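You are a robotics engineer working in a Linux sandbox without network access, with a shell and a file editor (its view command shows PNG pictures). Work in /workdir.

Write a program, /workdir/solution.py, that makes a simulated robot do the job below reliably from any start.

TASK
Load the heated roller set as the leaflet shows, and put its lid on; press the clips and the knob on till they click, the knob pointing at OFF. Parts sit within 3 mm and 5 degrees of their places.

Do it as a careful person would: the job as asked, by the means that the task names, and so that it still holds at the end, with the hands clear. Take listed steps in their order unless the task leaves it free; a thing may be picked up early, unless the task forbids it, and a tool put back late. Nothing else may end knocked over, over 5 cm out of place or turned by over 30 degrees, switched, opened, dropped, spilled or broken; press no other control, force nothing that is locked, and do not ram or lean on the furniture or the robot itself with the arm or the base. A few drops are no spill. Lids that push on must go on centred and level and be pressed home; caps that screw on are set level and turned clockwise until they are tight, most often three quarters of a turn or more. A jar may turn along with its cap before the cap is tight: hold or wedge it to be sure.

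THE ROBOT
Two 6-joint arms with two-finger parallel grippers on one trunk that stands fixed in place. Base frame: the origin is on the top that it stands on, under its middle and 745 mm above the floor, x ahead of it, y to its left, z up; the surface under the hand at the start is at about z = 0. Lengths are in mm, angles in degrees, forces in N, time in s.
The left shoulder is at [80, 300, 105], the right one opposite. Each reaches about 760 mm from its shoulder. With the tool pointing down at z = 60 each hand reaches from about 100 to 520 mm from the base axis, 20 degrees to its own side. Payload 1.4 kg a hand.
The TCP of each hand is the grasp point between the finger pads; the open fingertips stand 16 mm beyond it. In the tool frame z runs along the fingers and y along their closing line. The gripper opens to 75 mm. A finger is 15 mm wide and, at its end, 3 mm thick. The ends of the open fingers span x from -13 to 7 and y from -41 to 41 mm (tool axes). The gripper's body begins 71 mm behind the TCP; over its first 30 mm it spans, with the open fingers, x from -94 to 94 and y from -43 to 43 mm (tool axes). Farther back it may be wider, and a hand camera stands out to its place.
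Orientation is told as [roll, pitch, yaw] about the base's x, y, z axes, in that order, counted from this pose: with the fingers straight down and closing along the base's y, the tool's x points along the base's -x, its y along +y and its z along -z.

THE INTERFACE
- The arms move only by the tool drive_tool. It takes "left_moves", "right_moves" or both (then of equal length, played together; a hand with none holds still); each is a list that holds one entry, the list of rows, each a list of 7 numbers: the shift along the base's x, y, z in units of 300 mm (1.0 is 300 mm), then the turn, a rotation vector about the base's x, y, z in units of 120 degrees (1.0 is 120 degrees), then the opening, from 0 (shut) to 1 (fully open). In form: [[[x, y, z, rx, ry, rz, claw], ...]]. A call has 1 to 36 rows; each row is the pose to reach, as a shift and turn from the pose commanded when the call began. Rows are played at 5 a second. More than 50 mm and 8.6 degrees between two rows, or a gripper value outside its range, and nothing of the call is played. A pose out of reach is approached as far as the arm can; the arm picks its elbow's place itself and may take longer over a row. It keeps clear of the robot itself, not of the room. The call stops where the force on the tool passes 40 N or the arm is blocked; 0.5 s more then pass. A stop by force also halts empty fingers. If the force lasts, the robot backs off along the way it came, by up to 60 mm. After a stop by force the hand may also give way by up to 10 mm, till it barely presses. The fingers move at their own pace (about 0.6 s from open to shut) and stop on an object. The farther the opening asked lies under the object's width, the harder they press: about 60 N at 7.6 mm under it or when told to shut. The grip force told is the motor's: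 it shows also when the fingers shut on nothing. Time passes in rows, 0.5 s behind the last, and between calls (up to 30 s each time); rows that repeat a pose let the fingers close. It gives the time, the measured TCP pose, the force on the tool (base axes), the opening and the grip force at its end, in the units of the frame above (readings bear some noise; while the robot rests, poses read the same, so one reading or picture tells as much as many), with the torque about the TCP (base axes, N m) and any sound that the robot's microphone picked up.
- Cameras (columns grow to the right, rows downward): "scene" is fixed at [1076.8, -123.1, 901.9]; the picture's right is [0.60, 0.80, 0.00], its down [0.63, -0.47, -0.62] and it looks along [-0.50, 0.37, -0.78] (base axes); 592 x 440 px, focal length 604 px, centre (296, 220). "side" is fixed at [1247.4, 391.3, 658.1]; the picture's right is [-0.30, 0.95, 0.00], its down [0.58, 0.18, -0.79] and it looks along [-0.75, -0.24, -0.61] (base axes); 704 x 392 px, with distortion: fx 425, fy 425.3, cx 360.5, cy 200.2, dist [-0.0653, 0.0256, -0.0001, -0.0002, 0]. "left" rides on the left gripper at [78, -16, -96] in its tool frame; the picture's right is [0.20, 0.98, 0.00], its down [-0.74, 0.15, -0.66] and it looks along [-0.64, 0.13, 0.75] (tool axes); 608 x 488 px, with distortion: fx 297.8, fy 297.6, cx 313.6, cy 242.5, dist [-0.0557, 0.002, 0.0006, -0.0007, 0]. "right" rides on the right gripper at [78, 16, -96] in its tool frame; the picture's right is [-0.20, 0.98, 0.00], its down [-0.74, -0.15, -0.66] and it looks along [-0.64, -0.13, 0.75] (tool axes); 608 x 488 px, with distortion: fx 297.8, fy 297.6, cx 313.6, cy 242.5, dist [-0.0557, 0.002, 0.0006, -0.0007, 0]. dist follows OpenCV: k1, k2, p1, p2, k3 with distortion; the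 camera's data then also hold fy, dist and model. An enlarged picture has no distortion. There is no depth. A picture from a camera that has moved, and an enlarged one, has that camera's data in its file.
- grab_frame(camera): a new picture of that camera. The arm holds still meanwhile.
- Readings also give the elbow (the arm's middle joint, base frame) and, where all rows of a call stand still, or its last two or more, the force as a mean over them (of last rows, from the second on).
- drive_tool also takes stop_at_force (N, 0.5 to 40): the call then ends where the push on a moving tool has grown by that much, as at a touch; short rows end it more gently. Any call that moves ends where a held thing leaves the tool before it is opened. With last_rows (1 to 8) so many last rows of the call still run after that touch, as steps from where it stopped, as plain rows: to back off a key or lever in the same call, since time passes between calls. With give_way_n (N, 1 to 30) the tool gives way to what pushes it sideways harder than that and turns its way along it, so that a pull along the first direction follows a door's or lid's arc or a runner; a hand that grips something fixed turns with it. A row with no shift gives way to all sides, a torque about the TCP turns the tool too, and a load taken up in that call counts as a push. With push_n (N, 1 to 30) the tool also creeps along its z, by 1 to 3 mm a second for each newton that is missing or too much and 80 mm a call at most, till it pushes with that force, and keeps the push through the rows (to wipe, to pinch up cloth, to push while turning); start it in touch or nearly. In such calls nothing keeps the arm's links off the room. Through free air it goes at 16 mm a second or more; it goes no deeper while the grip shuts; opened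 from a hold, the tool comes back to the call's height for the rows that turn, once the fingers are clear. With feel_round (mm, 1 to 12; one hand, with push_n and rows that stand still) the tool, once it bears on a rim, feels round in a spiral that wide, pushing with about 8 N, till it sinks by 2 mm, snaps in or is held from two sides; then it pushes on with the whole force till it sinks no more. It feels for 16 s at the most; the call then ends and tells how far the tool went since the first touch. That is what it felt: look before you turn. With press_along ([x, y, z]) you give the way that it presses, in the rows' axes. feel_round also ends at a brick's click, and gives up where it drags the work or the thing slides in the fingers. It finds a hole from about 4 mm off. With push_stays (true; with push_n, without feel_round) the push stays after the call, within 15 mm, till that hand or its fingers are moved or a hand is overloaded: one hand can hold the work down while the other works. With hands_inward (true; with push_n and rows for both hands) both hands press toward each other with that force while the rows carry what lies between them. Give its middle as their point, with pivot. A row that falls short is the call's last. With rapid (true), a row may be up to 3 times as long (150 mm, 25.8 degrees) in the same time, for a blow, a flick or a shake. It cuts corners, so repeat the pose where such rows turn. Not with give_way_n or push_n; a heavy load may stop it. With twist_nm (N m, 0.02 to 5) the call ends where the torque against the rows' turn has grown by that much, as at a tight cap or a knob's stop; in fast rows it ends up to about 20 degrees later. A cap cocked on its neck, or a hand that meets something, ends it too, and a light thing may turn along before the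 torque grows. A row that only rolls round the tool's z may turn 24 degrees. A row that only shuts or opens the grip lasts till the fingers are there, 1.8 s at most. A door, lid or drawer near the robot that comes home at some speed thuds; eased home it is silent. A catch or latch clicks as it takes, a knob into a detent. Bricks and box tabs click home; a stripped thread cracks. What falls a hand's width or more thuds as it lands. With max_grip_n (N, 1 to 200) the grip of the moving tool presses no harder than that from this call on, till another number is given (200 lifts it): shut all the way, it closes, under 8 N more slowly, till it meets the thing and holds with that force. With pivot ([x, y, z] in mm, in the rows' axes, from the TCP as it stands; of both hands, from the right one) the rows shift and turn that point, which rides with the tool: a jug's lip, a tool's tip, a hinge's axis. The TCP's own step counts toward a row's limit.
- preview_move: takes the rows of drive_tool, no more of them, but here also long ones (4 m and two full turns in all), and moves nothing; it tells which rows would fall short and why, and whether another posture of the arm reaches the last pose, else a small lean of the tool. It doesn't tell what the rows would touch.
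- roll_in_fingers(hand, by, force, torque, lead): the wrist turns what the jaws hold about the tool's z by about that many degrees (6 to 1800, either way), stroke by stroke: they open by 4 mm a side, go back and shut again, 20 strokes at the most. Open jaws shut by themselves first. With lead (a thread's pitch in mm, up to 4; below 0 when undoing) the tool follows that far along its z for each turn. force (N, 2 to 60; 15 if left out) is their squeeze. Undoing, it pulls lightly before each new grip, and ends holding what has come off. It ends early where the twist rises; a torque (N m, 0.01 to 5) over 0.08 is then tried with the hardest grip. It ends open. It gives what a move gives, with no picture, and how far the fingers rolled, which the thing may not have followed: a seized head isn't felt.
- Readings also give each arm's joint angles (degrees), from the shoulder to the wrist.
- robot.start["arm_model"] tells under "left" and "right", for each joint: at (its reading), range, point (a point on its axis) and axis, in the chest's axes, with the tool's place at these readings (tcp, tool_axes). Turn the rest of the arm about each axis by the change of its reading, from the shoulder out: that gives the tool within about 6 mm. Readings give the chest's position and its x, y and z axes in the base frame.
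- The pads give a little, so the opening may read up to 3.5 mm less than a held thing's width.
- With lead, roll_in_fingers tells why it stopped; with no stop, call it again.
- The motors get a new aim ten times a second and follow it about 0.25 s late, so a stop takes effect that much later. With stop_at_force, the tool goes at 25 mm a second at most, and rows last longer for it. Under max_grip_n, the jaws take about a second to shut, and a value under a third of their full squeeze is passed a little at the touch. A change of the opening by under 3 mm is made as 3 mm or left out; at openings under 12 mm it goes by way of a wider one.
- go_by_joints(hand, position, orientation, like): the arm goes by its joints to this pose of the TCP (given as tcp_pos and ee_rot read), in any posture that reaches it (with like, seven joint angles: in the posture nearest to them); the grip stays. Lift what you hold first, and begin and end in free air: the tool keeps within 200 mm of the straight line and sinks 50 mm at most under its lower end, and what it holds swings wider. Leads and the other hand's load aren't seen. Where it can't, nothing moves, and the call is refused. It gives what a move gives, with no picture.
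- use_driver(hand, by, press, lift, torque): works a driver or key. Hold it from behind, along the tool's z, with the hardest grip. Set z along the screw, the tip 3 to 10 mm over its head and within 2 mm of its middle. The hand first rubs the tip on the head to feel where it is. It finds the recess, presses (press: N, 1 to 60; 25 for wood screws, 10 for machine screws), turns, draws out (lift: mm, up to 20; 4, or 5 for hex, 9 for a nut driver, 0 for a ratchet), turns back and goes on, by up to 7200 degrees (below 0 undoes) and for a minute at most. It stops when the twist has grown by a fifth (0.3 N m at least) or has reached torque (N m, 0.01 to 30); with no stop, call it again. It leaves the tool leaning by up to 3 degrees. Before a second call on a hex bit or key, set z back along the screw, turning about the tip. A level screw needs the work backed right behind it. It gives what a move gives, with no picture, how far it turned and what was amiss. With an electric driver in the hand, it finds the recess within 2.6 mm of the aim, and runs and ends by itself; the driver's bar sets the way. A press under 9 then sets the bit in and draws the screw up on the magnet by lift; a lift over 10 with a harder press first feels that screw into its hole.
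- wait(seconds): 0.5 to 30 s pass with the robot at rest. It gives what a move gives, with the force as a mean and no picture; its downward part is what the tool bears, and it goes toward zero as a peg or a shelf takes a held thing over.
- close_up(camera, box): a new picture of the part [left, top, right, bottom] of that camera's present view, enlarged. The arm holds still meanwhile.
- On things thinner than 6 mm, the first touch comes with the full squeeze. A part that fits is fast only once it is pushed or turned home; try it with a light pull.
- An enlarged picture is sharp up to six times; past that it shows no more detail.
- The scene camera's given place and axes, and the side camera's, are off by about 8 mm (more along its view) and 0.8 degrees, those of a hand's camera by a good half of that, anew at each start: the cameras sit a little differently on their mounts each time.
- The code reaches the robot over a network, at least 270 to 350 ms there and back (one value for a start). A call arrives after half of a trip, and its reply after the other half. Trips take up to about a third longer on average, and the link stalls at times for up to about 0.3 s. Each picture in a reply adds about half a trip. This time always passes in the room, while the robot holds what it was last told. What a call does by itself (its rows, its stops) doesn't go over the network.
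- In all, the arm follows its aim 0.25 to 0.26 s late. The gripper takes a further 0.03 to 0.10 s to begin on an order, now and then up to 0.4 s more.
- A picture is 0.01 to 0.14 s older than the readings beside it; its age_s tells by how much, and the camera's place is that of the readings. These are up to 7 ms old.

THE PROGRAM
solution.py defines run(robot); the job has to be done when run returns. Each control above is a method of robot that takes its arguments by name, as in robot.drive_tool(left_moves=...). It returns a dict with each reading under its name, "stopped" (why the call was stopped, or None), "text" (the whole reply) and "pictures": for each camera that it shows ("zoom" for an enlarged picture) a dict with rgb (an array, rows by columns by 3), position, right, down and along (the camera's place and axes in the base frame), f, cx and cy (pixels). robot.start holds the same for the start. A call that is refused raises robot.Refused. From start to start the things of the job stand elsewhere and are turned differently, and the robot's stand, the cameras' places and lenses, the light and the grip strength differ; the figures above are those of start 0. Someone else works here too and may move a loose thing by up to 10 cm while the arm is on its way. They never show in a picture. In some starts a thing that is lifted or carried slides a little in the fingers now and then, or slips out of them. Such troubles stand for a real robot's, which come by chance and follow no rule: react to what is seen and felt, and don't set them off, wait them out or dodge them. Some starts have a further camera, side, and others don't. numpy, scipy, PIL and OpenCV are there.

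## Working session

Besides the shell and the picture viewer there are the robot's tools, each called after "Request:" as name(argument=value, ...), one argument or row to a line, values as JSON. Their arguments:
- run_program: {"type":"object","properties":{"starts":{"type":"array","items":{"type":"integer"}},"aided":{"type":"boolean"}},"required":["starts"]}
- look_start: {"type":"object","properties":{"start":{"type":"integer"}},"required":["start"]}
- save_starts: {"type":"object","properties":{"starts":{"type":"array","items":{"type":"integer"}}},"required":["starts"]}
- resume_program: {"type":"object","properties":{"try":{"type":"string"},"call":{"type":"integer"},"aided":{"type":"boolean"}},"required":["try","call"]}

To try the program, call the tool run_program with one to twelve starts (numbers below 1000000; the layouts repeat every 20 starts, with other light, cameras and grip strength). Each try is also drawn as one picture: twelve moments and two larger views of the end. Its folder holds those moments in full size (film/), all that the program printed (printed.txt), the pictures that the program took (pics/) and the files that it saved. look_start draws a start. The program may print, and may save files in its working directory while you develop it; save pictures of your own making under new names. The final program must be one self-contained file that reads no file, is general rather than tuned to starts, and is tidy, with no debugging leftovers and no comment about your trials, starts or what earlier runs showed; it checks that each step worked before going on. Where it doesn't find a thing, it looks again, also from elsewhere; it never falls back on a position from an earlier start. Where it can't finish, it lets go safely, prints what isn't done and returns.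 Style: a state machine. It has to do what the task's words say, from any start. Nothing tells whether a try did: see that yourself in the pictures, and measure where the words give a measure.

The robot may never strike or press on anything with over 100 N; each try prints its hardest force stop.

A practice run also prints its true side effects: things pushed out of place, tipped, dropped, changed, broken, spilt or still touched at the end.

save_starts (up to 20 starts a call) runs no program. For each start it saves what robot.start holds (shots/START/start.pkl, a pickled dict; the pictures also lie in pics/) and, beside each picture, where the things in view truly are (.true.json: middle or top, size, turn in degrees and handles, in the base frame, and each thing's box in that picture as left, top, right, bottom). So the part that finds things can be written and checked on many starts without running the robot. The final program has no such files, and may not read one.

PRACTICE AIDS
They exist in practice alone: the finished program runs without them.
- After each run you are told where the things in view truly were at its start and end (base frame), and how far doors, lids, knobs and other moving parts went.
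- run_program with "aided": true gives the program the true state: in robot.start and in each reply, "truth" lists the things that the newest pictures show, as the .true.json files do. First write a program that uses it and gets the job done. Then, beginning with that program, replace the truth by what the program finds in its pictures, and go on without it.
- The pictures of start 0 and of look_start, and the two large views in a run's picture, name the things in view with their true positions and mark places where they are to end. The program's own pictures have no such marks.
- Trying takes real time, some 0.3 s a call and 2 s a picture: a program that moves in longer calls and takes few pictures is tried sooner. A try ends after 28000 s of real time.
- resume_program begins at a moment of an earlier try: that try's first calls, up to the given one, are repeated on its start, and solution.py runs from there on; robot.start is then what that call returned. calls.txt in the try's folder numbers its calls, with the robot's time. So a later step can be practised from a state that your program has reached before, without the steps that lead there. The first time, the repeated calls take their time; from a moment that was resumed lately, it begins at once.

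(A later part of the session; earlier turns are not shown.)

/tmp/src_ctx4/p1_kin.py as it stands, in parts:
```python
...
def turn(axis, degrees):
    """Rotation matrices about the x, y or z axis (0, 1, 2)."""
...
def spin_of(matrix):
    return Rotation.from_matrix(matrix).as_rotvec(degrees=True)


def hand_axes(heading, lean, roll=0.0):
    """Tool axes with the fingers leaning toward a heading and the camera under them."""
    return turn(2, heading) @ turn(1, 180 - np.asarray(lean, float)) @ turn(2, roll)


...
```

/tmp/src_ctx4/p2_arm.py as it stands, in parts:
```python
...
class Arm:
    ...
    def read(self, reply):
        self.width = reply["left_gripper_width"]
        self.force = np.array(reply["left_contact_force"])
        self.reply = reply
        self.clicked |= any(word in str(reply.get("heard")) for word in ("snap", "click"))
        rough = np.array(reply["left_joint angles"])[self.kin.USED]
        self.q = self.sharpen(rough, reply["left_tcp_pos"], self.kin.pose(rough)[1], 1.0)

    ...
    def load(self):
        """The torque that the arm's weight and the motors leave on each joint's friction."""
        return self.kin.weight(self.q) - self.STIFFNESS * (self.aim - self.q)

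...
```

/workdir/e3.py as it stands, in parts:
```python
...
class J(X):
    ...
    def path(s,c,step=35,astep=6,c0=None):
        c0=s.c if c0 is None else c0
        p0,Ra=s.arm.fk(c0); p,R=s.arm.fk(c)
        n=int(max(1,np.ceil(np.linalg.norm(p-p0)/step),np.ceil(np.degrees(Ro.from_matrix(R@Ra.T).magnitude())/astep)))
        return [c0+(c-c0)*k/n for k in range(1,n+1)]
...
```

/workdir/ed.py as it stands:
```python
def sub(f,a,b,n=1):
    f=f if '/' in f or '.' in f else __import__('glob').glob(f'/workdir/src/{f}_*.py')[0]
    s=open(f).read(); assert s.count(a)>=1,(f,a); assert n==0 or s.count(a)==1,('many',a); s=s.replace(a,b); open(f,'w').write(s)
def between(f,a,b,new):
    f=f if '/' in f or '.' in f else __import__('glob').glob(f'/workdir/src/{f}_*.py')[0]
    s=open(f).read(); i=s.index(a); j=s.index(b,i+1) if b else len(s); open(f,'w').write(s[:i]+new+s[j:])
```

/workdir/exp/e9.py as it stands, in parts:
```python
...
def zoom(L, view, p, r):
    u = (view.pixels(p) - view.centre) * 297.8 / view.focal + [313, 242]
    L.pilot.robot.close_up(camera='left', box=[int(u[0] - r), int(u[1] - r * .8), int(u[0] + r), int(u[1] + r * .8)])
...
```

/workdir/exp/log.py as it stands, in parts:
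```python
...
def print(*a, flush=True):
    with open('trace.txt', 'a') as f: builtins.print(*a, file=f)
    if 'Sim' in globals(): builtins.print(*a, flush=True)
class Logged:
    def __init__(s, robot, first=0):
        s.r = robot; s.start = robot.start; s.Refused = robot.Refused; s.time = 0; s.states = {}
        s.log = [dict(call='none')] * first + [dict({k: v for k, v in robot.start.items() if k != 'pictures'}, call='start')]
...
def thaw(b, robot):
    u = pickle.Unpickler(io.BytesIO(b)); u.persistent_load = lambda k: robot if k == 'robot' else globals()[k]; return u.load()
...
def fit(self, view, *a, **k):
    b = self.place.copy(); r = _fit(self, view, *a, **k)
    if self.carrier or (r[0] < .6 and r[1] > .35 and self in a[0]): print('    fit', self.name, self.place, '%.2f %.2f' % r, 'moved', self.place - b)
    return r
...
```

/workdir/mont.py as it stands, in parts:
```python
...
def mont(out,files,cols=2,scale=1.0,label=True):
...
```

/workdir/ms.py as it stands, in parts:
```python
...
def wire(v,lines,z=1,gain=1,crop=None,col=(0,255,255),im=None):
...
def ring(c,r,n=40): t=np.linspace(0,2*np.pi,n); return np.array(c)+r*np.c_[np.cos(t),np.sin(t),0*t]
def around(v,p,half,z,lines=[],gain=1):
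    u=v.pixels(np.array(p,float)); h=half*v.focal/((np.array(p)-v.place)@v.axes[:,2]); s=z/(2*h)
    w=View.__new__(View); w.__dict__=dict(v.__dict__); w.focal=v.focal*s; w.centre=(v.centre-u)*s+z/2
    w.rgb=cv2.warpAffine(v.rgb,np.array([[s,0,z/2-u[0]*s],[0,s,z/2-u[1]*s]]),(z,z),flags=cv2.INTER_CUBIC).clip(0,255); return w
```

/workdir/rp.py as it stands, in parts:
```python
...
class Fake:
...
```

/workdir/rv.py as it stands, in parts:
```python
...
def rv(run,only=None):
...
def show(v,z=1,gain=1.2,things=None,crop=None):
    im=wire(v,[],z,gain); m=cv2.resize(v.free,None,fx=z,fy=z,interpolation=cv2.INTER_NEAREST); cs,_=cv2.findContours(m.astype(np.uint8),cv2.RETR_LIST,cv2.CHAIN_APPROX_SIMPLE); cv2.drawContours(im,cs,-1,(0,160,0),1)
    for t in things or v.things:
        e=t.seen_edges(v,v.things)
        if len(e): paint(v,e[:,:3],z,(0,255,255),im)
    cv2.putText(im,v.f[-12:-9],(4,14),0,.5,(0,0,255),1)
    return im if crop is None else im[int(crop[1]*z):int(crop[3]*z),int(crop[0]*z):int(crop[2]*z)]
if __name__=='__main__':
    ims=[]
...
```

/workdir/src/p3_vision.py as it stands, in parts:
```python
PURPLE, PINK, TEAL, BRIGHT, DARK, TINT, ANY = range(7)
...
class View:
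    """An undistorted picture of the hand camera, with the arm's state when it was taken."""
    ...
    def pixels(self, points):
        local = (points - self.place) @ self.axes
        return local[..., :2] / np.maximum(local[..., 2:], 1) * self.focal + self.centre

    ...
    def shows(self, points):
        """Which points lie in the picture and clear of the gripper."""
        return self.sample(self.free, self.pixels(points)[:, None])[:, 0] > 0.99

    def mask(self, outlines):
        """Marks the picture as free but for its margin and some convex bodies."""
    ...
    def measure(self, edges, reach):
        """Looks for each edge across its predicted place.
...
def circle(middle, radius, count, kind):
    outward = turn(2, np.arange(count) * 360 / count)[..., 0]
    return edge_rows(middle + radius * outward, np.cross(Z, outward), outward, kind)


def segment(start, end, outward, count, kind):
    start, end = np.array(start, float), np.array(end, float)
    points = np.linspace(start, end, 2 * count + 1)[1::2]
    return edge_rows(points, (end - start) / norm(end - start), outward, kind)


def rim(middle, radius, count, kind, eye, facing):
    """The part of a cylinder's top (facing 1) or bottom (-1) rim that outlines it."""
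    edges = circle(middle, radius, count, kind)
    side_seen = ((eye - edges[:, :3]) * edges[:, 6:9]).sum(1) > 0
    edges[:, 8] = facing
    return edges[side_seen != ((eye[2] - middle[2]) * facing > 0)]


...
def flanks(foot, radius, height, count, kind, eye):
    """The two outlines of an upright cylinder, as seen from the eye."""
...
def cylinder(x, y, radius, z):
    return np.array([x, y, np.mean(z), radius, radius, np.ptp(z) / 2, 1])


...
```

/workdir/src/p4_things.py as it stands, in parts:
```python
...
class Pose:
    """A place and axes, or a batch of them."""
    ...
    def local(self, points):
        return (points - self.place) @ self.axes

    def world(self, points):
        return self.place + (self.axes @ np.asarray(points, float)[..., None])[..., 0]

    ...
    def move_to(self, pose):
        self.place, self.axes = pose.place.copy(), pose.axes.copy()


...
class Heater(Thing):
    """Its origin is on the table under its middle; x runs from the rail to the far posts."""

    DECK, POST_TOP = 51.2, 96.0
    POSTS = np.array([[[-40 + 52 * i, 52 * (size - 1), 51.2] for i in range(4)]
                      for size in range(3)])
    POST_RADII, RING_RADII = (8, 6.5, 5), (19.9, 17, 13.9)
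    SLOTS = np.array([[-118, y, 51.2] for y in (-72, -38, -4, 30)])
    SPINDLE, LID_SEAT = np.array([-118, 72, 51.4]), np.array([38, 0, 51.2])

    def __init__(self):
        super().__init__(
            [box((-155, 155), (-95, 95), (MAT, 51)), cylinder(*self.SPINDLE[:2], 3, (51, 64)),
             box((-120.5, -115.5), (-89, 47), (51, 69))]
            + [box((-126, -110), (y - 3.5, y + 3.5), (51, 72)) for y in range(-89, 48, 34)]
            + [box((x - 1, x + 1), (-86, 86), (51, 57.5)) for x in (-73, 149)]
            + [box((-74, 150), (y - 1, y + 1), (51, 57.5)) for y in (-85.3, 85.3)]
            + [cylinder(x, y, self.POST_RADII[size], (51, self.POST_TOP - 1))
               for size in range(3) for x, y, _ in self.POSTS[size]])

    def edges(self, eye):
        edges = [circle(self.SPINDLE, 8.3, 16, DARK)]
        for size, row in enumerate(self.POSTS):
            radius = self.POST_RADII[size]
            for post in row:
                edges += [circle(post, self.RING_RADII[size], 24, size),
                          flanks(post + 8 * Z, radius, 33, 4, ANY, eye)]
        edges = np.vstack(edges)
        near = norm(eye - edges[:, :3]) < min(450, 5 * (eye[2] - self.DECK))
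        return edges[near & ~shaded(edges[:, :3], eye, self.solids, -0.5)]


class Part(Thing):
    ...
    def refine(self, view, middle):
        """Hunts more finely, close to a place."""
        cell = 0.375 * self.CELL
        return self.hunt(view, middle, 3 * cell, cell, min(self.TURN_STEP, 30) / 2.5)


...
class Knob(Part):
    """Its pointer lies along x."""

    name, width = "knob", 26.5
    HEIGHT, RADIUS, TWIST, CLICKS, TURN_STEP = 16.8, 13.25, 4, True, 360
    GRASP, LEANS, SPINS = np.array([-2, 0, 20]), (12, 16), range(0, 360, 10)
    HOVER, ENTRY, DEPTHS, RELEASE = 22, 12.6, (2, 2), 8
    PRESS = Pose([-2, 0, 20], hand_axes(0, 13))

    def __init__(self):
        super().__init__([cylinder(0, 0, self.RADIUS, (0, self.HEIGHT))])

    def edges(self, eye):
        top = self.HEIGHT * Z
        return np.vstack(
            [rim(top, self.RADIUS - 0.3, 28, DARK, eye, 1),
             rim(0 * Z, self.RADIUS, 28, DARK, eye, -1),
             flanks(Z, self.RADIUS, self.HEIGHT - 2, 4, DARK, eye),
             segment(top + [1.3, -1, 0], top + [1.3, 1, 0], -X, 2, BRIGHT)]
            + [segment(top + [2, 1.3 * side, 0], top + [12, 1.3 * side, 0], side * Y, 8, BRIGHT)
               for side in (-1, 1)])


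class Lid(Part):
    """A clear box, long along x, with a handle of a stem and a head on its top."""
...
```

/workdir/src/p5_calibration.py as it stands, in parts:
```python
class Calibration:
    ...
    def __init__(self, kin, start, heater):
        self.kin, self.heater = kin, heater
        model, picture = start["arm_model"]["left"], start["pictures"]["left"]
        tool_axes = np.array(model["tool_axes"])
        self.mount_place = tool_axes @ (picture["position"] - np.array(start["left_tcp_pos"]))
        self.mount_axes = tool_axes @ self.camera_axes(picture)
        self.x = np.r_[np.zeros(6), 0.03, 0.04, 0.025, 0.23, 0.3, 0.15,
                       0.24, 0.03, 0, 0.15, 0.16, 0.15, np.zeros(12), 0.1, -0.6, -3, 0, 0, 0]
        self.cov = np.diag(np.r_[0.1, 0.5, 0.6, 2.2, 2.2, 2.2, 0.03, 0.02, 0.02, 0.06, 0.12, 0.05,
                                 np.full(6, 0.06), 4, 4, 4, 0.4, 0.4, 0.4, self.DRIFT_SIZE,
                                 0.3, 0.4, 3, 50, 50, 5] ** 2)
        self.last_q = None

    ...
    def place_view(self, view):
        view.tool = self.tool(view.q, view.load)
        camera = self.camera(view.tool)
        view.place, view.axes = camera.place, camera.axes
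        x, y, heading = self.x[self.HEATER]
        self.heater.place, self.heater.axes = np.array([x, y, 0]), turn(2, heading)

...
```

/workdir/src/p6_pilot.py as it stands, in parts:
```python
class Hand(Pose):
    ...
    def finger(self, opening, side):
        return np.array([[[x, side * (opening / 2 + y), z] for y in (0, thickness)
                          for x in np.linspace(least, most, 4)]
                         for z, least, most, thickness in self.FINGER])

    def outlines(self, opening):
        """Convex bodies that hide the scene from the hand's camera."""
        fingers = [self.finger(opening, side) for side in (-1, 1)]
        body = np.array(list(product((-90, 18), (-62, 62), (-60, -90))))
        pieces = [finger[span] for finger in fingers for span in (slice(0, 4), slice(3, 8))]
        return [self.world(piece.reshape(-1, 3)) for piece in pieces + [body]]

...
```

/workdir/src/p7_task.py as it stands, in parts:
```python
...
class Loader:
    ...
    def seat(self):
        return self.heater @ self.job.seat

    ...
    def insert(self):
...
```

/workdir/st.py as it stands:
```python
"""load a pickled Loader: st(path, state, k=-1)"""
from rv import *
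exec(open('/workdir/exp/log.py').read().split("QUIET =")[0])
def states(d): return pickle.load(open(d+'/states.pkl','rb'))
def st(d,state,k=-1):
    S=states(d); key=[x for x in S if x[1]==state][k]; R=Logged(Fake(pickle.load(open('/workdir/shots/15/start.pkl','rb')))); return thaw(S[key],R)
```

View /workdir/v/a.png

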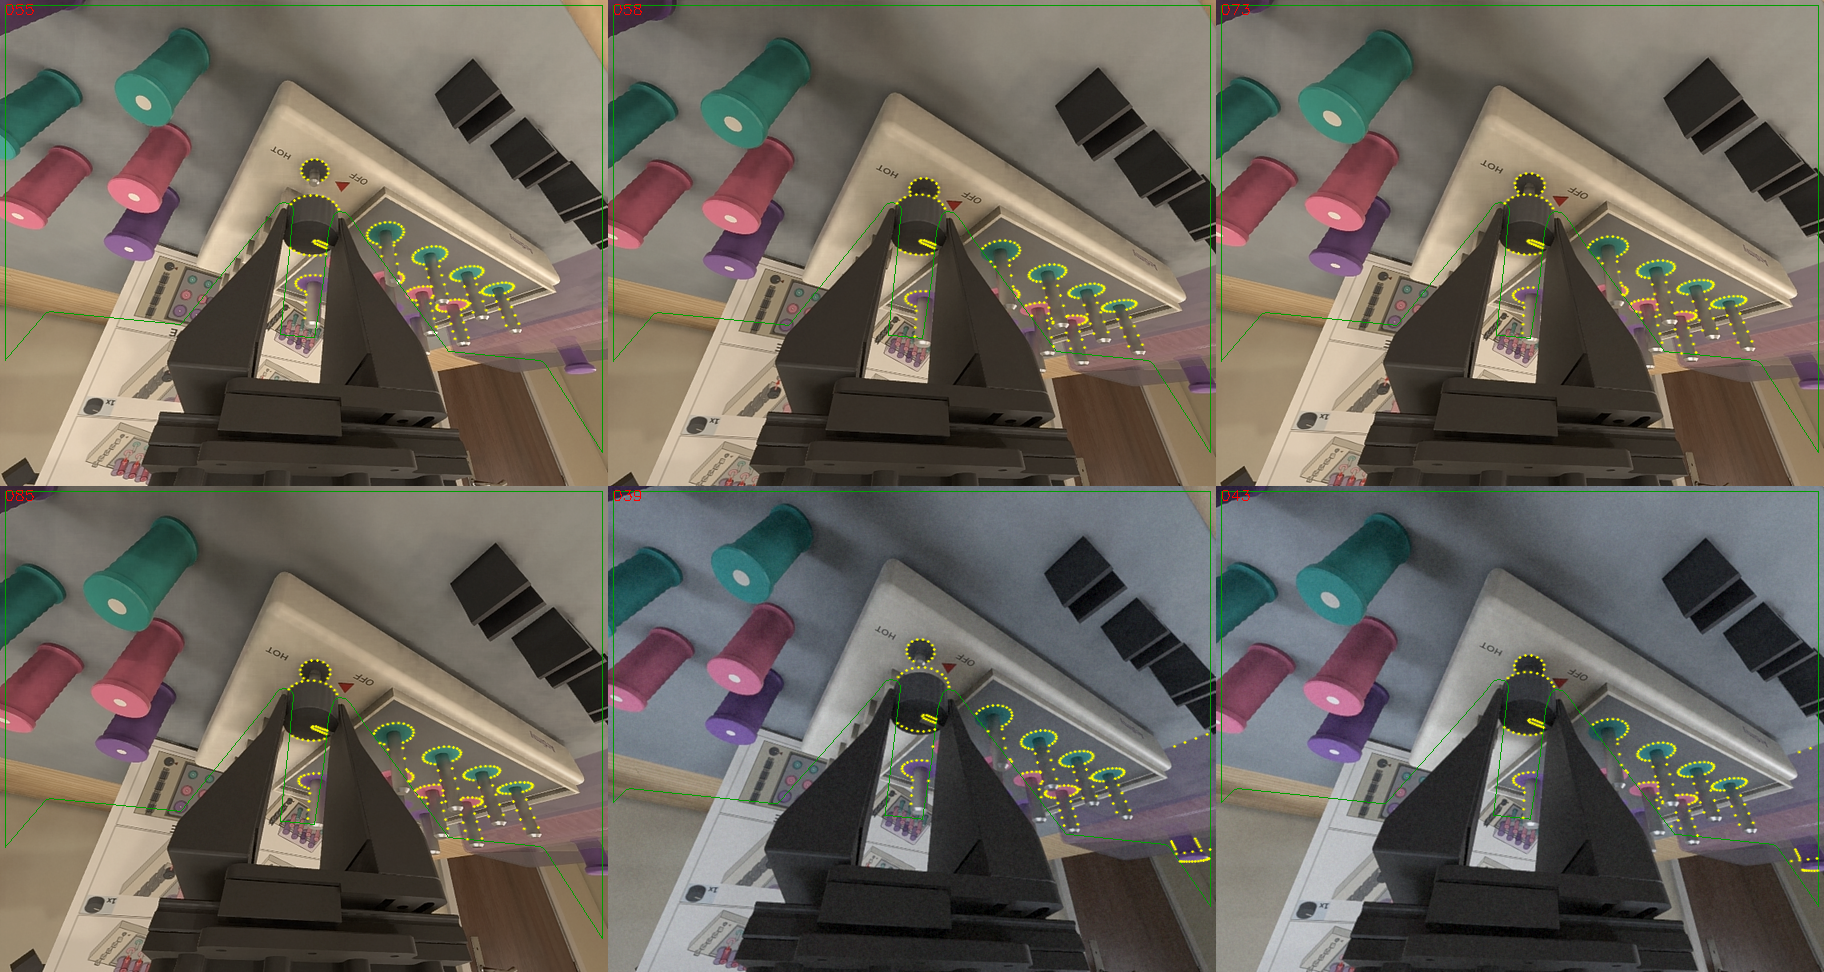

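```bash
cd /workdir && cat > /tmp/t2.py <<'E'
import sys; sys.path.insert(0,'/workdir')
from st import *
for s in range(20,28):
    d=f'/workdir/runs/024_start{s}'; Lg=pickle.load(open(d+'/log.pkl','rb')); S=states(d)
    h=[t for l in Lg if 'truth' in l for t in l['truth'] if 'heater' in t['name']][0]; H=Pose([*h['centre'][:2],0],turn(2,h['yaw']-180))
    for (k,name) in S:
        if name in('insert','release','recover','verify'):
            L=thaw(S[k,name],Logged(Fake(pickle.load(open('/workdir/shots/15/start.pkl','rb')))))
            if not isinstance(L.part,Knob): continue
            kn=[t for t in Lg[k].get('truth',[]) if 'knob' in t['name']]
            if kn:
                t=kn[0]; print(s,k,name,'true',H.local(np.array(t['centre']))-Heater.SPINDLE-8.5*Z,t['size'],t['yaw']-h['yaw'],t['tilt'],'est',L.seat.local(L.part.place),spin_of(L.seat.axes.T@L.part.axes))
E
python3 /tmp/t2.py
```

```text
(no output)
```

```bash
cd /workdir && python3 - <<'E'
import pickle
Lg=pickle.load(open('/workdir/runs/024_start26/log.pkl','rb'))
for i in range(26,50):
    l=Lg[i]; print(i,l['call'],len(l.get('truth',[])),[(t['centre'],t['yaw'],t['tilt'],t['size']) for t in l.get('truth',[]) if 'knob' in t['name']])
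print([k for k in Lg[45]]); print([t for t in Lg[45]['truth'] if 'knob' in t['name']])
E
```

```text
26 drive_tool 16 []
27 drive_tool 16 []
28 drive_tool 16 []
29 drive_tool 16 []
30 drive_tool 16 []
31 close_up 16 []
32 close_up 16 []
33 drive_tool 16 []
34 close_up 16 []
35 close_up 16 []
36 drive_tool 16 []
37 drive_tool 16 []
38 drive_tool 16 []
39 drive_tool 16 []
40 drive_tool 16 []
41 drive_tool 16 []
42 drive_tool 16 []
43 drive_tool 16 []
44 drive_tool 16 []
45 close_up 16 []
46 close_up 16 []
47 drive_tool 16 []
48 close_up 16 []
49 drive_tool 16 []
['stopped', 'text', '0.88 times; it has an f, cx and cy of its own', 'truth', 'call', 'args', 'q', 'load', 'width', 'x', 'cov', 'things']
[]
```

```bash
cd /workdir && cat >> rv.py <<'E'
def zoomv(run,k):
    """the zoom picture at call k, placed like the look just before it"""
    Lg=pickle.load(open(f'/workdir/runs/{run}/log.pkl','rb')); j=max(i for i in range(k) if 'x' in Lg[i]); v=rv(run,[j])[j]
    fs=sorted(glob.glob(f'/workdir/runs/{run}/pics/*zoom.png')); calls=[i for i,l in enumerate(Lg) if l['call']=='close_up']
    f=fs[calls.index(k)]; w=View(pic(f),v.q,v.load,v.width); v.C.place_view(w); w.mask(v.hand.outlines(v.width)); w.f=f; w.C=v.C; w.H=v.H; w.hand=v.hand; w.things=v.things; return w
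E
python3 - <<'E'
s=open('/workdir/rv.py').read(); a=s.index("if __name__"); b=s.index("def zoomv"); open('/workdir/rv.py','w').write(s[:a]+s[b:]+s[a:b])
E
cat > /tmp/t2.py <<'E'
import sys; sys.path.insert(0,'/workdir')
from st import *
ims=[]
for s in (21,24,26):
    d=f'024_start{s}'; k=[k for k,n in states('/workdir/runs/'+d) if n=='verify'][0]; w=zoomv(d,k+2); kn=[t for t in w.things if isinstance(t,Knob)][0]
    ims.append(show(w,1,1.6,[kn],crop=(80,20,540,470)))
for s,k in ((23,45),(23,67),(26,35)):
    d=f'024_start{s}'; w=zoomv(d,k); L=thaw([v for (j,n),v in states('/workdir/runs/'+d).items() if n=='insert' and j>k][0],Logged(Fake(pickle.load(open('/workdir/shots/15/start.pkl','rb'))))); kn=L.part; kn.move_to(w.hand@kn.hold); w.things=[w.H,kn]; print(kn.hold.place, spin_of(kn.axes))
    ims.append(show(w,1,1.6,[kn,w.H],crop=(80,20,540,470)))
mont('/workdir/v/a.png',ims,3)
E
python3 /tmp/t2.py
```

```text
(no output)
```

View /workdir/v/a.png

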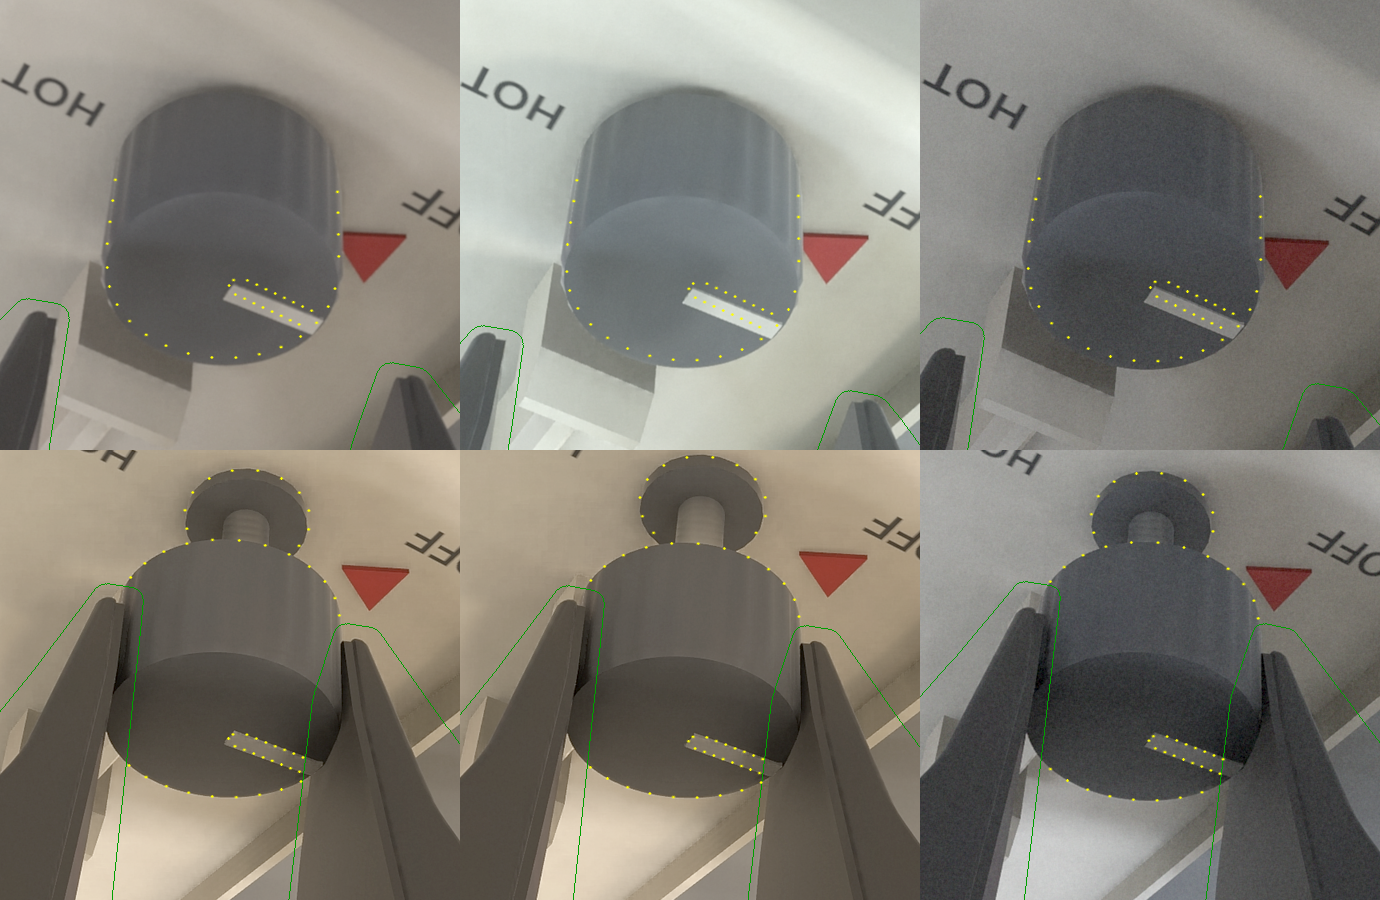

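```bash
cd /workdir && cat > /tmp/t2.py <<'E'
import sys; sys.path.insert(0,'/workdir')
from st import *
from scipy.optimize import least_squares
W=[]
for s in (21,22,24,25,26,27):
    d=f'024_start{s}'; k=[k for k,n in states('/workdir/runs/'+d) if n=='verify'][0]; W.append(zoomv(d,k+2))
def model(p,eye):
    Rt,Rb,z0,z1,Rf=p; top=z1*Z
    return np.vstack([rim(top,Rt,40,DARK,eye,1),rim(z0*Z,Rb,40,DARK,eye,-1),flanks((z0+2)*Z,Rf,z1-z0-4,6,DARK,eye),segment(top+[1.3,-1,0],top+[1.3,1,0],-X,2,BRIGHT)]+[segment(top+[2,1.3*s,0],top+[12,1.3*s,0],s*Y,8,BRIGHT) for s in(-1,1)])
p=np.array([13.2,13.4,1.5,18.5,13.4])
for it in range(3):
    obs=[]
    for w in W:
        S=w.H@Pose([-118,72,51.2]); eye=S.local(w.place); e=model(p,eye); n0=len(e); e[:,:9]=(e[:,:9].reshape(-1,3,3)@S.axes.T).reshape(-1,9); e[:,:3]+=S.place
        n,f,st_=w.measure(e,8 if it==0 else 5); obs.append((w,S,eye,n,f,st_&w.shows(e[:,:3]),n0))
    def res(x):
        out=[]
        for i,(w,S,eye,n,f,ok,n0) in enumerate(obs):
            e=model(x[:5],eye)
            if len(e)!=n0: e=model(p,eye)
            P=S.world(e[:,:3]@turn(2,x[5+i]).T*(e[:,9:]==BRIGHT)+e[:,:3]*(e[:,9:]!=BRIGHT)); out.append(((w.pixels(P)-f)*n).sum(1)[ok])
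        return np.concatenate(out)
    r=least_squares(res,np.r_[p,np.zeros(6)],loss='cauchy',f_scale=1,diff_step=1e-5); p=r.x[:5]; print(r.x,np.median(abs(r.fun)),len(r.fun))
# collar
W=[zoomv(f'024_start{s}',k) for s,k in ((23,42),(23,45),(23,54),(26,32),(26,35))]
ims=[]
for w in W[:4:3]:
    c=w.H.world([-118,72,56]); a=around(w,c,16,450); L=[w.H.world(ring([-118,72,z],r)) for z,r in((51.2,8),(53,8),(53,3),(64,3))]
    ims+= [wire(a,[],1,1.8),wire(a,L,1,1.8)]
mont('/workdir/v/a.png',ims,4)
E
python3 /tmp/t2.py; grep -A9 "search" runs/024_start21/trace.txt | head -12;  grep -A9 "search" runs/024_start27/trace.txt | head -10
```

```text
[16 29s] search
  look #18 due seen 193.0 0.96 0.4 at [459.2 295.4 141.8] lean 10 heading -71
  look #20 due seen 251.0 0.96 0.2 at [577.9 305.7 130.3] lean 30 heading -40
  look #22 due seen 116.0 0.94 1.4 at [680.3 210.  116.1] lean 47 heading -25
  look #24  seen 55.0 1.0 12.4 at [305.9 237.5 145.5] lean 0 heading -88
  look #26 due seen 123.0 0.9 1.3 at [225.7 241.2 146.1] lean 0 heading 14
  look #28   14.0 0.0 0.0 at [224.9 111.4 145.6] lean 0 heading -138
  look #30 due seen 231.0 0.94 2.6 at [318.6 107.6 146.1] lean 0 heading -23
  look #32 due seen 226.0 0.93 0.5 at [405.9  77.6 130.4] lean 28 heading -56
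[32 85s] choose
--
[60 136s] search
[16 26s] search
  look #18 due seen 230.0 0.98 2.1 at [455.  299.6 142.1] lean 10 heading -75
  look #20 due seen 231.0 0.9 20.2 at [573.8 310.3 121.3] lean 29 heading -41
  look #22 due seen 112.0 0.95 26.2 at [674.3 214.7  94.3] lean 45 heading -26
  look #24   6.0 0.0 0.0 at [305.9 241.3 150.4] lean 0 heading -166
  look #26 due seen 107.0 0.91 25.0 at [226.  246.2 149.2] lean 0 heading 113
  look #28 due seen 73.0 0.89 17.7 at [226.1 115.9 149.2] lean 0 heading -129
  look #30 due seen 229.0 0.95 23.9 at [319.3 109.6 149.5] lean 1 heading -35
  look #32 due seen 221.0 0.95 28.1 at [408.1  57.6 139.1] lean 20 heading -40
[32 81s] choose
```

View /workdir/v/a.png

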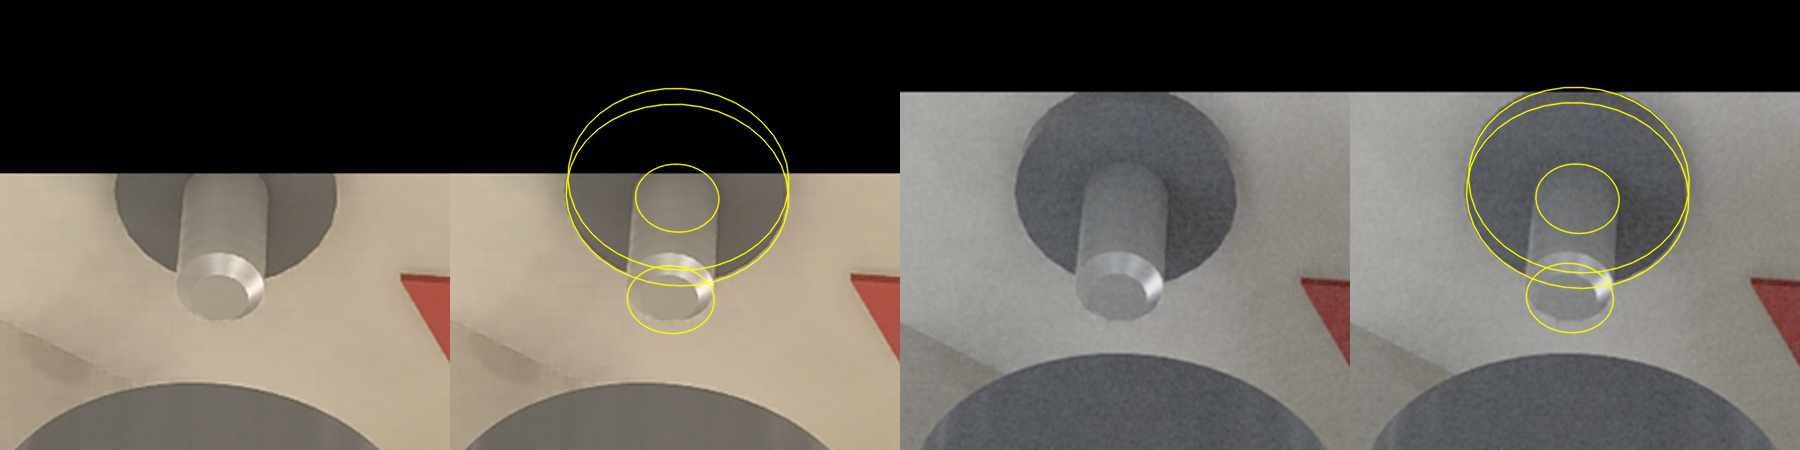

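```bash
cd /workdir && rm -f trace.txt; echo "del print" >> st.py; python3 /tmp/t2.py; head -14 runs/024_start27/trace.txt; cat > /tmp/t3.py <<'E'
import sys; sys.path.insert(0,'/workdir')
from st import *
np.set_printoptions(precision=2)
for s in range(20,28):
    Lg=pickle.load(open(f'/workdir/runs/024_start{s}/log.pkl','rb')); l=[l for l in Lg if 'x' in l]
    x=l[-1]['x']; print(s,'off',x[:6],'flex',x[6:12],'play',x[12:18],'\n   mount',x[18:24],'stand',x[30:], 'chi', )
E
python3 /tmp/t3.py; for s in 20 21 22 23 24 25 26 27; do grep "look.*seen" runs/024_start$s/trace.txt | awk '{for(i=1;i<=NF;i++) if($i=="at") printf "%d ", $(i-1)}'; echo; done
```

```text
[13.  13.2  0.9 18.3 13.6  1.5  0.   0.   0.3  0.1 -0.1] 0.7629806628931398 388
[13.  13.3  1.  18.3 13.6  1.4  0.   0.   0.2  0.1 -0.1] 0.7279630803485193 384
[13.  13.3  1.  18.3 13.7  1.4  0.   0.   0.2  0.1 -0.1] 0.7196683487134403 380
[0 0s] find_heater
[2 1s] calibrate
  look #4 due seen 316.0 0.92 11.6 at [495.4 144.3 169. ] lean 28 heading -40
  look #6 due seen 327.0 0.92 12.2 at [491.9 137.8 171.4] lean 24 heading -54
  look #8 due seen 281.0 0.93 1.9 at [462.1 148.4 148.7] lean 44 heading -30
  look #10 due seen 217.0 0.85 3.1 at [479.5 104.1 125. ] lean 55 heading -10
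  look #12 due seen 312.0 0.98 9.4 at [462.7  71.7 164.9] lean 24 heading 12
  look #14 due seen 282.0 0.96 1.8 at [481.3  79.1 126.1] lean 23 heading 26
  look #16 due seen 311.0 0.94 2.4 at [427.5  89.  174.7] lean 14 heading -13
[16 26s] search
  look #18 due seen 230.0 0.98 2.1 at [455.  299.6 142.1] lean 10 heading -75
  look #20 due seen 231.0 0.9 20.2 at [573.8 310.3 121.3] lean 29 heading -41
  look #22 due seen 112.0 0.95 26.2 at [674.3 214.7  94.3] lean 45 heading -26
  look #24   6.0 0.0 0.0 at [305.9 241.3 150.4] lean 0 heading -166
20 off [ 0.01 -0.07 -0.23  2.88  1.02  4.43] flex [ 0.02  0.05 -0.    0.26  0.33  0.15] play [ 0.15  0.03 -0.    0.08  0.2   0.14] 
   mount [ 6.64  3.05 -6.2  -0.32 -0.19 -0.25] stand [ -0.09  -1.    -8.35 541.59 122.83   1.15] chi
21 off [ 0.    0.12 -0.37  0.45  0.5   3.32] flex [0.02 0.04 0.03 0.24 0.35 0.15] play [ 0.16  0.03 -0.    0.12  0.23  0.13] 
   mount [ 2.94 -1.72 -8.53  0.07 -0.04 -0.06] stand [ -0.15  -0.67  -2.45 551.98 137.3   -0.09] chi
22 off [ 0.    0.16  0.38 -0.38  1.63  3.24] flex [0.02 0.05 0.02 0.22 0.33 0.15] play [0.18 0.03 0.   0.07 0.2  0.16] 
   mount [-2.47 -0.96  1.76  0.14 -0.26 -0.03] stand [ -0.    -1.07  -1.18 514.45 123.57  -1.62] chi
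23 off [-0.    0.32  0.18 -0.79 -1.65 -3.08] flex [0.02 0.04 0.03 0.22 0.36 0.15] play [0.11 0.03 0.   0.08 0.22 0.13] 
   mount [ 0.08  0.8   4.24 -0.27  0.03  0.1 ] stand [  0.17  -1.18  -1.69 548.07 119.6    0.8 ] chi
24 off [ 0.    0.57 -0.49  2.66  1.14 -0.08] flex [0.02 0.04 0.03 0.23 0.34 0.14] play [ 0.16  0.04 -0.    0.08  0.21  0.09] 
   mount [-0.94  0.34  2.15  0.36 -0.56 -0.09] stand [  0.14  -1.07  -5.91 542.61 120.17   2.83] chi
25 off [-0.    0.29 -0.36 -0.18  0.59 -4.42] flex [0.03 0.03 0.02 0.22 0.36 0.15] play [ 0.18  0.03 -0.    0.08  0.22  0.12] 
   mount [-4.95  0.03  9.16 -0.11 -0.17  0.17] stand [  0.    -0.45  -0.74 517.51 130.95  -0.46] chi
26 off [ 0.    0.09 -0.12 -0.35 -0.82  0.49] flex [0.03 0.04 0.03 0.25 0.29 0.15] play [ 0.21  0.03 -0.    0.15  0.15  0.15] 
   mount [-5.05  1.4   6.07 -0.13 -0.19 -0.02] stand [  0.13  -0.78  -3.22 512.26 123.81  -1.4 ] chi
27 off [ 0.01 -0.53 -1.36  5.83 -2.27  0.17] flex [0.02 0.06 0.02 0.34 0.2  0.15] play [ 0.12  0.02 -0.01  0.14  0.06  0.11] 
   mount [ 11.44  -6.96 -14.11   0.07  -0.19   0.13] stand [  0.02  -0.39 -14.72 537.03 103.74  -0.94] chi
7 1 2 2 0 1 2 0 4 3 1 0 1 1 1 3 4 0 0 7 3 0 9 25 4 1 2 2 6 0 2 2 2 1 
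4 2 0 1 0 0 1 0 0 1 12 1 2 0 0 1 0 8 1 6 0 0 3 3 7 1 0 1 1 0 0 1 0 0 3 2 0 0 1 0 
3 1 3 2 1 4 2 2 4 0 3 4 0 0 1 1 0 3 1 3 1 0 0 1 4 2 2 
3 0 0 2 0 1 5 2 0 0 2 5 2 4 1 6 0 4 0 0 1 1 
1 8 2 1 1 5 1 1 7 6 0 4 1 2 4 1 0 0 1 7 4 5 12 0 8 3 4 2 1 33 4 1 3 4 1 2 0 2 2 3 5 2 3 
4 3 4 1 2 4 0 0 2 0 1 4 4 2 2 0 10 16 5 0 6 2 0 0 0 0 0 4 3 0 
1 1 0 1 2 2 4 1 0 0 0 4 4 2 5 0 
11 12 1 3 9 1 2 2 20 26 25 17 23 28 1 1 6 2 1 1 4 7 4 3 10 4 2 0 1 5 21 21 1 5 3 3 12 17 
```

```bash
cd /workdir && cat > /tmp/t2.py <<'E'
import sys; sys.path.insert(0,'/workdir')
from st import *
ims=[]
for s in (20,21,24,25,26,27):
    d=f'024_start{s}'; v=rv(d,[16])[16]; row=[]
    for side in (-1,1):
        F=v.hand.finger(v.width,side)[:5]; L=[v.hand.world(F[:,k]) for k in (0,3,4,7)]+[v.hand.world(F[0,[0,3,7,4,0]])]
        a=around(v,v.hand.world([-2,side*39,8]),20,260); row.append(wire(a,L,1,1.8))
    im=np.hstack(row); cv2.putText(im,str(s),(4,14),0,.5,(0,0,255),1); ims.append(im)
mont('/workdir/v/a.png',ims,3)
E
python3 /tmp/t2.py
```

```text
(no output)
```

View /workdir/v/a.png

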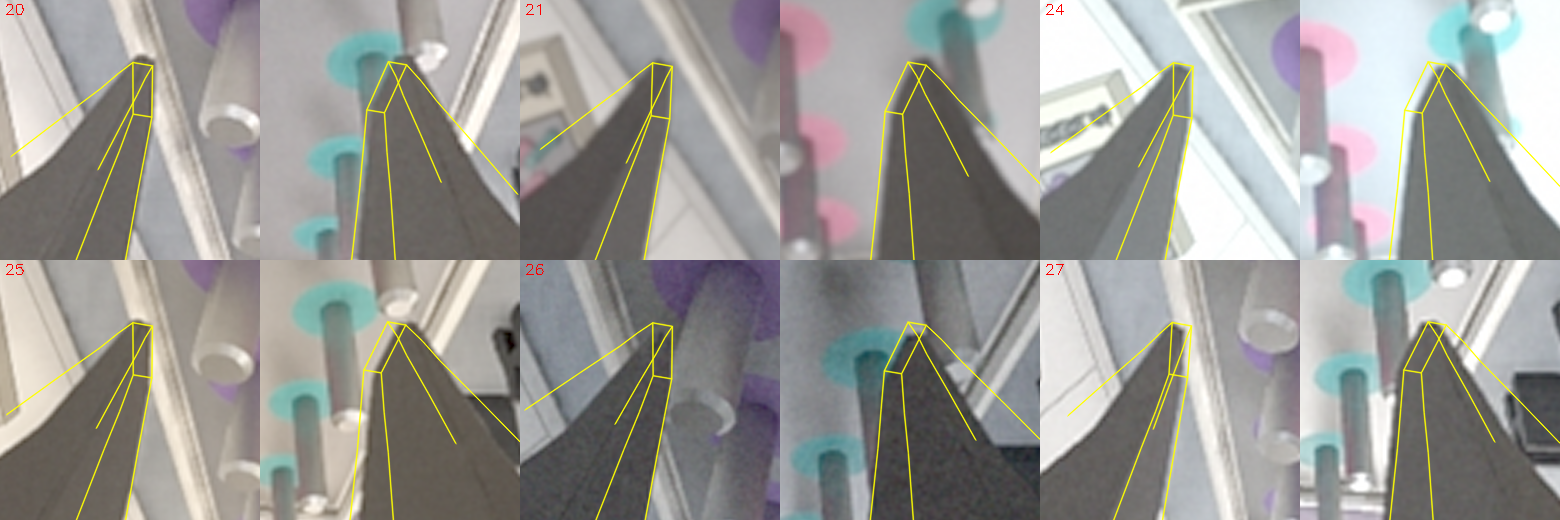

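```bash
cd /workdir && python3 - <<'E'
from ed import *
between('p5','        self.x = np.r_[np.zeros(6)','        self.last_q = None','''        self.x = np.r_[np.zeros(6), 0.025, 0.04, 0.025, 0.23, 0.33, 0.15,
                       0.17, 0.03, 0, 0.1, 0.2, 0.14, np.zeros(12), 0.1, -0.7, -3, 0, 0, 0]
        self.cov = np.diag(np.r_[0.1, 0.6, 0.8, 2.8, 2.8, 2.8, 0.03, 0.02, 0.02, 0.05, 0.08, 0.05,
                                 np.full(6, 0.05), 3, 3, 3, 0.4, 0.4, 0.4, self.DRIFT_SIZE,
                                 0.3, 0.4, 7, 50, 50, 5] ** 2)
        along_view = np.r_[9 * self.mount_axes[:, 2], 0, 0, 0]
        self.cov[self.MOUNT, self.MOUNT] += np.outer(along_view, along_view)
''')
sub('p4','edges = [circle(self.SPINDLE, 8.3, 16, DARK)]','''edges = [rim(self.SPINDLE, 8, 16, DARK, eye, 1),
                 rim(self.SPINDLE - 1.3 * Z, 8, 16, DARK, eye, -1)]''')
sub('p4','np.array([-118, 72, 51.4])','np.array([-118, 72, 52.5])')
between('p4','    HEIGHT, RADIUS, TWIST, CLICKS, TURN_STEP = 16.8','    def __init__(self):\n        super().__init__([cylinder(0, 0, self.RADIUS','''    HEIGHT, RADIUS, TWIST, CLICKS, TURN_STEP = 17.1, 13.6, 4, True, 360
    GRASP, LEANS, SPINS = np.array([-2, 0, 20]), (12, 16), range(0, 360, 10)
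    HOVER, ENTRY, DEPTHS, RELEASE = 21, 11.5, (1, 1), 8
    PRESS = Pose([-2, 0, 20], hand_axes(0, 13))

''')
sub('p4','rim(top, self.RADIUS - 0.3, 28','rim(top, self.RADIUS - 0.6, 28')
sub('p4','rim(0 * Z, self.RADIUS, 28, DARK','rim(0 * Z, self.RADIUS - 0.35, 28, DARK')
E
cat > /tmp/t2.py <<'E'
import sys; sys.path.insert(0,'/workdir')
from st import *
ims=[]
for s in (20,21,23,24,27,26):
    d=f'024_start{s}'; k=22 if s!=26 else 20; v=rv(d,[k])[k]; lid=Lid(); lid.move_to(v.H@Pose([275,40,9],turn(2,90))); t=lid+0
    sc=lid.refine(v,lid.place); r=lid.fit(v,v.things,reach=6); print(s,sc,r,t.local(lid.place))
    ims.append(show(v,1,1.3,[lid],crop=(0,0,608,330)))
mont('/workdir/v/a.png',ims,3)
E
python3 /tmp/t2.py
```

```text
20 0.33881789433766124 (0.5, 1.5833333333333333) [-0.1 -3.   0. ]
21 0.34277830632908585 (0.5617977528089888, 1.4833333333333334) [-1.5 -3.5 -1.5]
23 0.33826436549425126 (0.5888888888888889, 1.5) [-1.1 -6.3 -2.6]
24 0.33424070868040284 (0.41237113402061853, 1.6166666666666667) [-0.1 -3.   0. ]
27 0.3477222257070243 (0.6506024096385542, 1.3833333333333333) [-0.2 -3.  -1.4]
26 0.2369983722870238 (0.691358024691358, 1.35) [ 1.9 -0.3  0.6]
```

View /workdir/v/a.png

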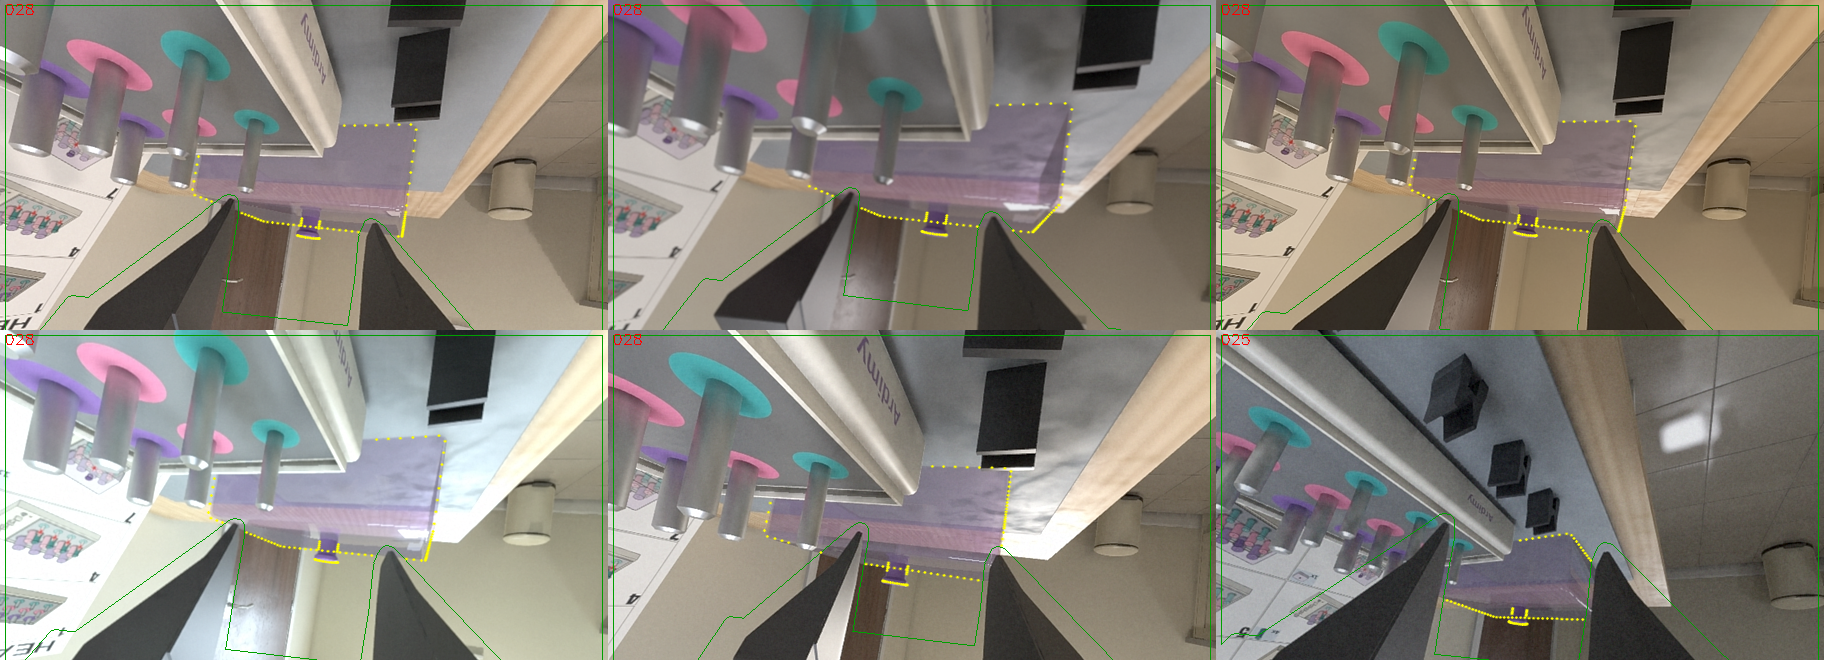

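```bash
cd /workdir && for s in 22 25 26; do sed -n '/move_heater/,$p' runs/024_start$s/trace.txt | grep -E "look|fit|^\[" | cut -c1-100 | head -14; done; cat > /tmp/t2.py <<'E'
import sys; sys.path.insert(0,'/workdir')
from st import *
ims=[[],[]]
for s in (22,25,26):
    d=f'024_start{s}'; k=[k for k,n in states('/workdir/runs/'+d) if n=='grasp'][-1]; V=rv(d,[k-2,k])
    for j,v in enumerate(V.values()): ims[j].append(show(v,1,1.3,[t for t in v.things if isinstance(t,Lid)],crop=(0,0,608,330)))
mont('/workdir/v/a.png',ims[0]+ims[1],3)
E
python3 /tmp/t2.py
```

```text
[76 179s] move_heater
  look #78 due seen 208.0 0.95 2.0 at [505.6 122.4 124.6] lean 26 heading 1
  look #93 due seen 287.0 0.97 2.4 at [498.3 132.7 155.4] lean 23 heading -25
[93 217s] choose
[93 217s] stretch
[93 217s] approach
  look #95   0.0 0.0 0.0 at [799.6 171.  155.6] lean 84 heading -10
  look #97   0.0 0.0 0.0 at [808.3 169.7 107.4] lean 84 heading -11
    fit lid [824.4 164.7   9. ] 0.00 0.52 moved [0. 0. 0.]
[97 226s] grasp
[100 233s] carry
[100 233s] set_down
[100 233s] recover
[101 236s] carry
[89 197s] move_heater
  look #91 due seen 217.0 0.94 3.9 at [504.6 130.5 123.9] lean 26 heading -1
  look #104 due seen 292.0 0.94 0.1 at [497.9 135.7 156.7] lean 23 heading -25
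[104 231s] choose
[104 231s] stretch
[104 231s] approach
  look #106   0.0 0.0 0.0 at [799.6 174.5 167.2] lean 84 heading -9
    fit lid [834.3 165.5   9. ] 0.50 0.85 moved [0. 0. 0.]
    fit lid [831.5 166.2   9. ] 0.49 0.85 moved [0. 0. 0.]
  look #108   0.0 0.0 0.0 at [808.  170.4 114.5] lean 85 heading -11
    fit lid [822.1 166.1   9. ] 0.00 0.53 moved [0. 0. 0.]
[108 241s] grasp
[113 250s] carry
[113 250s] set_down
[46 84s] move_heater
  look #48 due seen 212.0 0.93 5.6 at [506.3 122.3 121.2] lean 26 heading -2
  look #63 due seen 283.0 0.94 0.7 at [498.2 129.2 154.3] lean 23 heading -25
[63 121s] choose
[63 121s] stretch
[63 121s] approach
  look #65   0.0 0.0 0.0 at [797.2 156.8 175.1] lean 85 heading -11
  look #67   0.0 0.0 0.0 at [804.6 154.3  98.9] lean 84 heading -12
    fit lid [819.8 148.6   9. ] 0.00 0.48 moved [0. 0. 0.]
[67 131s] grasp
[70 138s] carry
[70 138s] set_down
[70 138s] recover
[71 142s] carry
```

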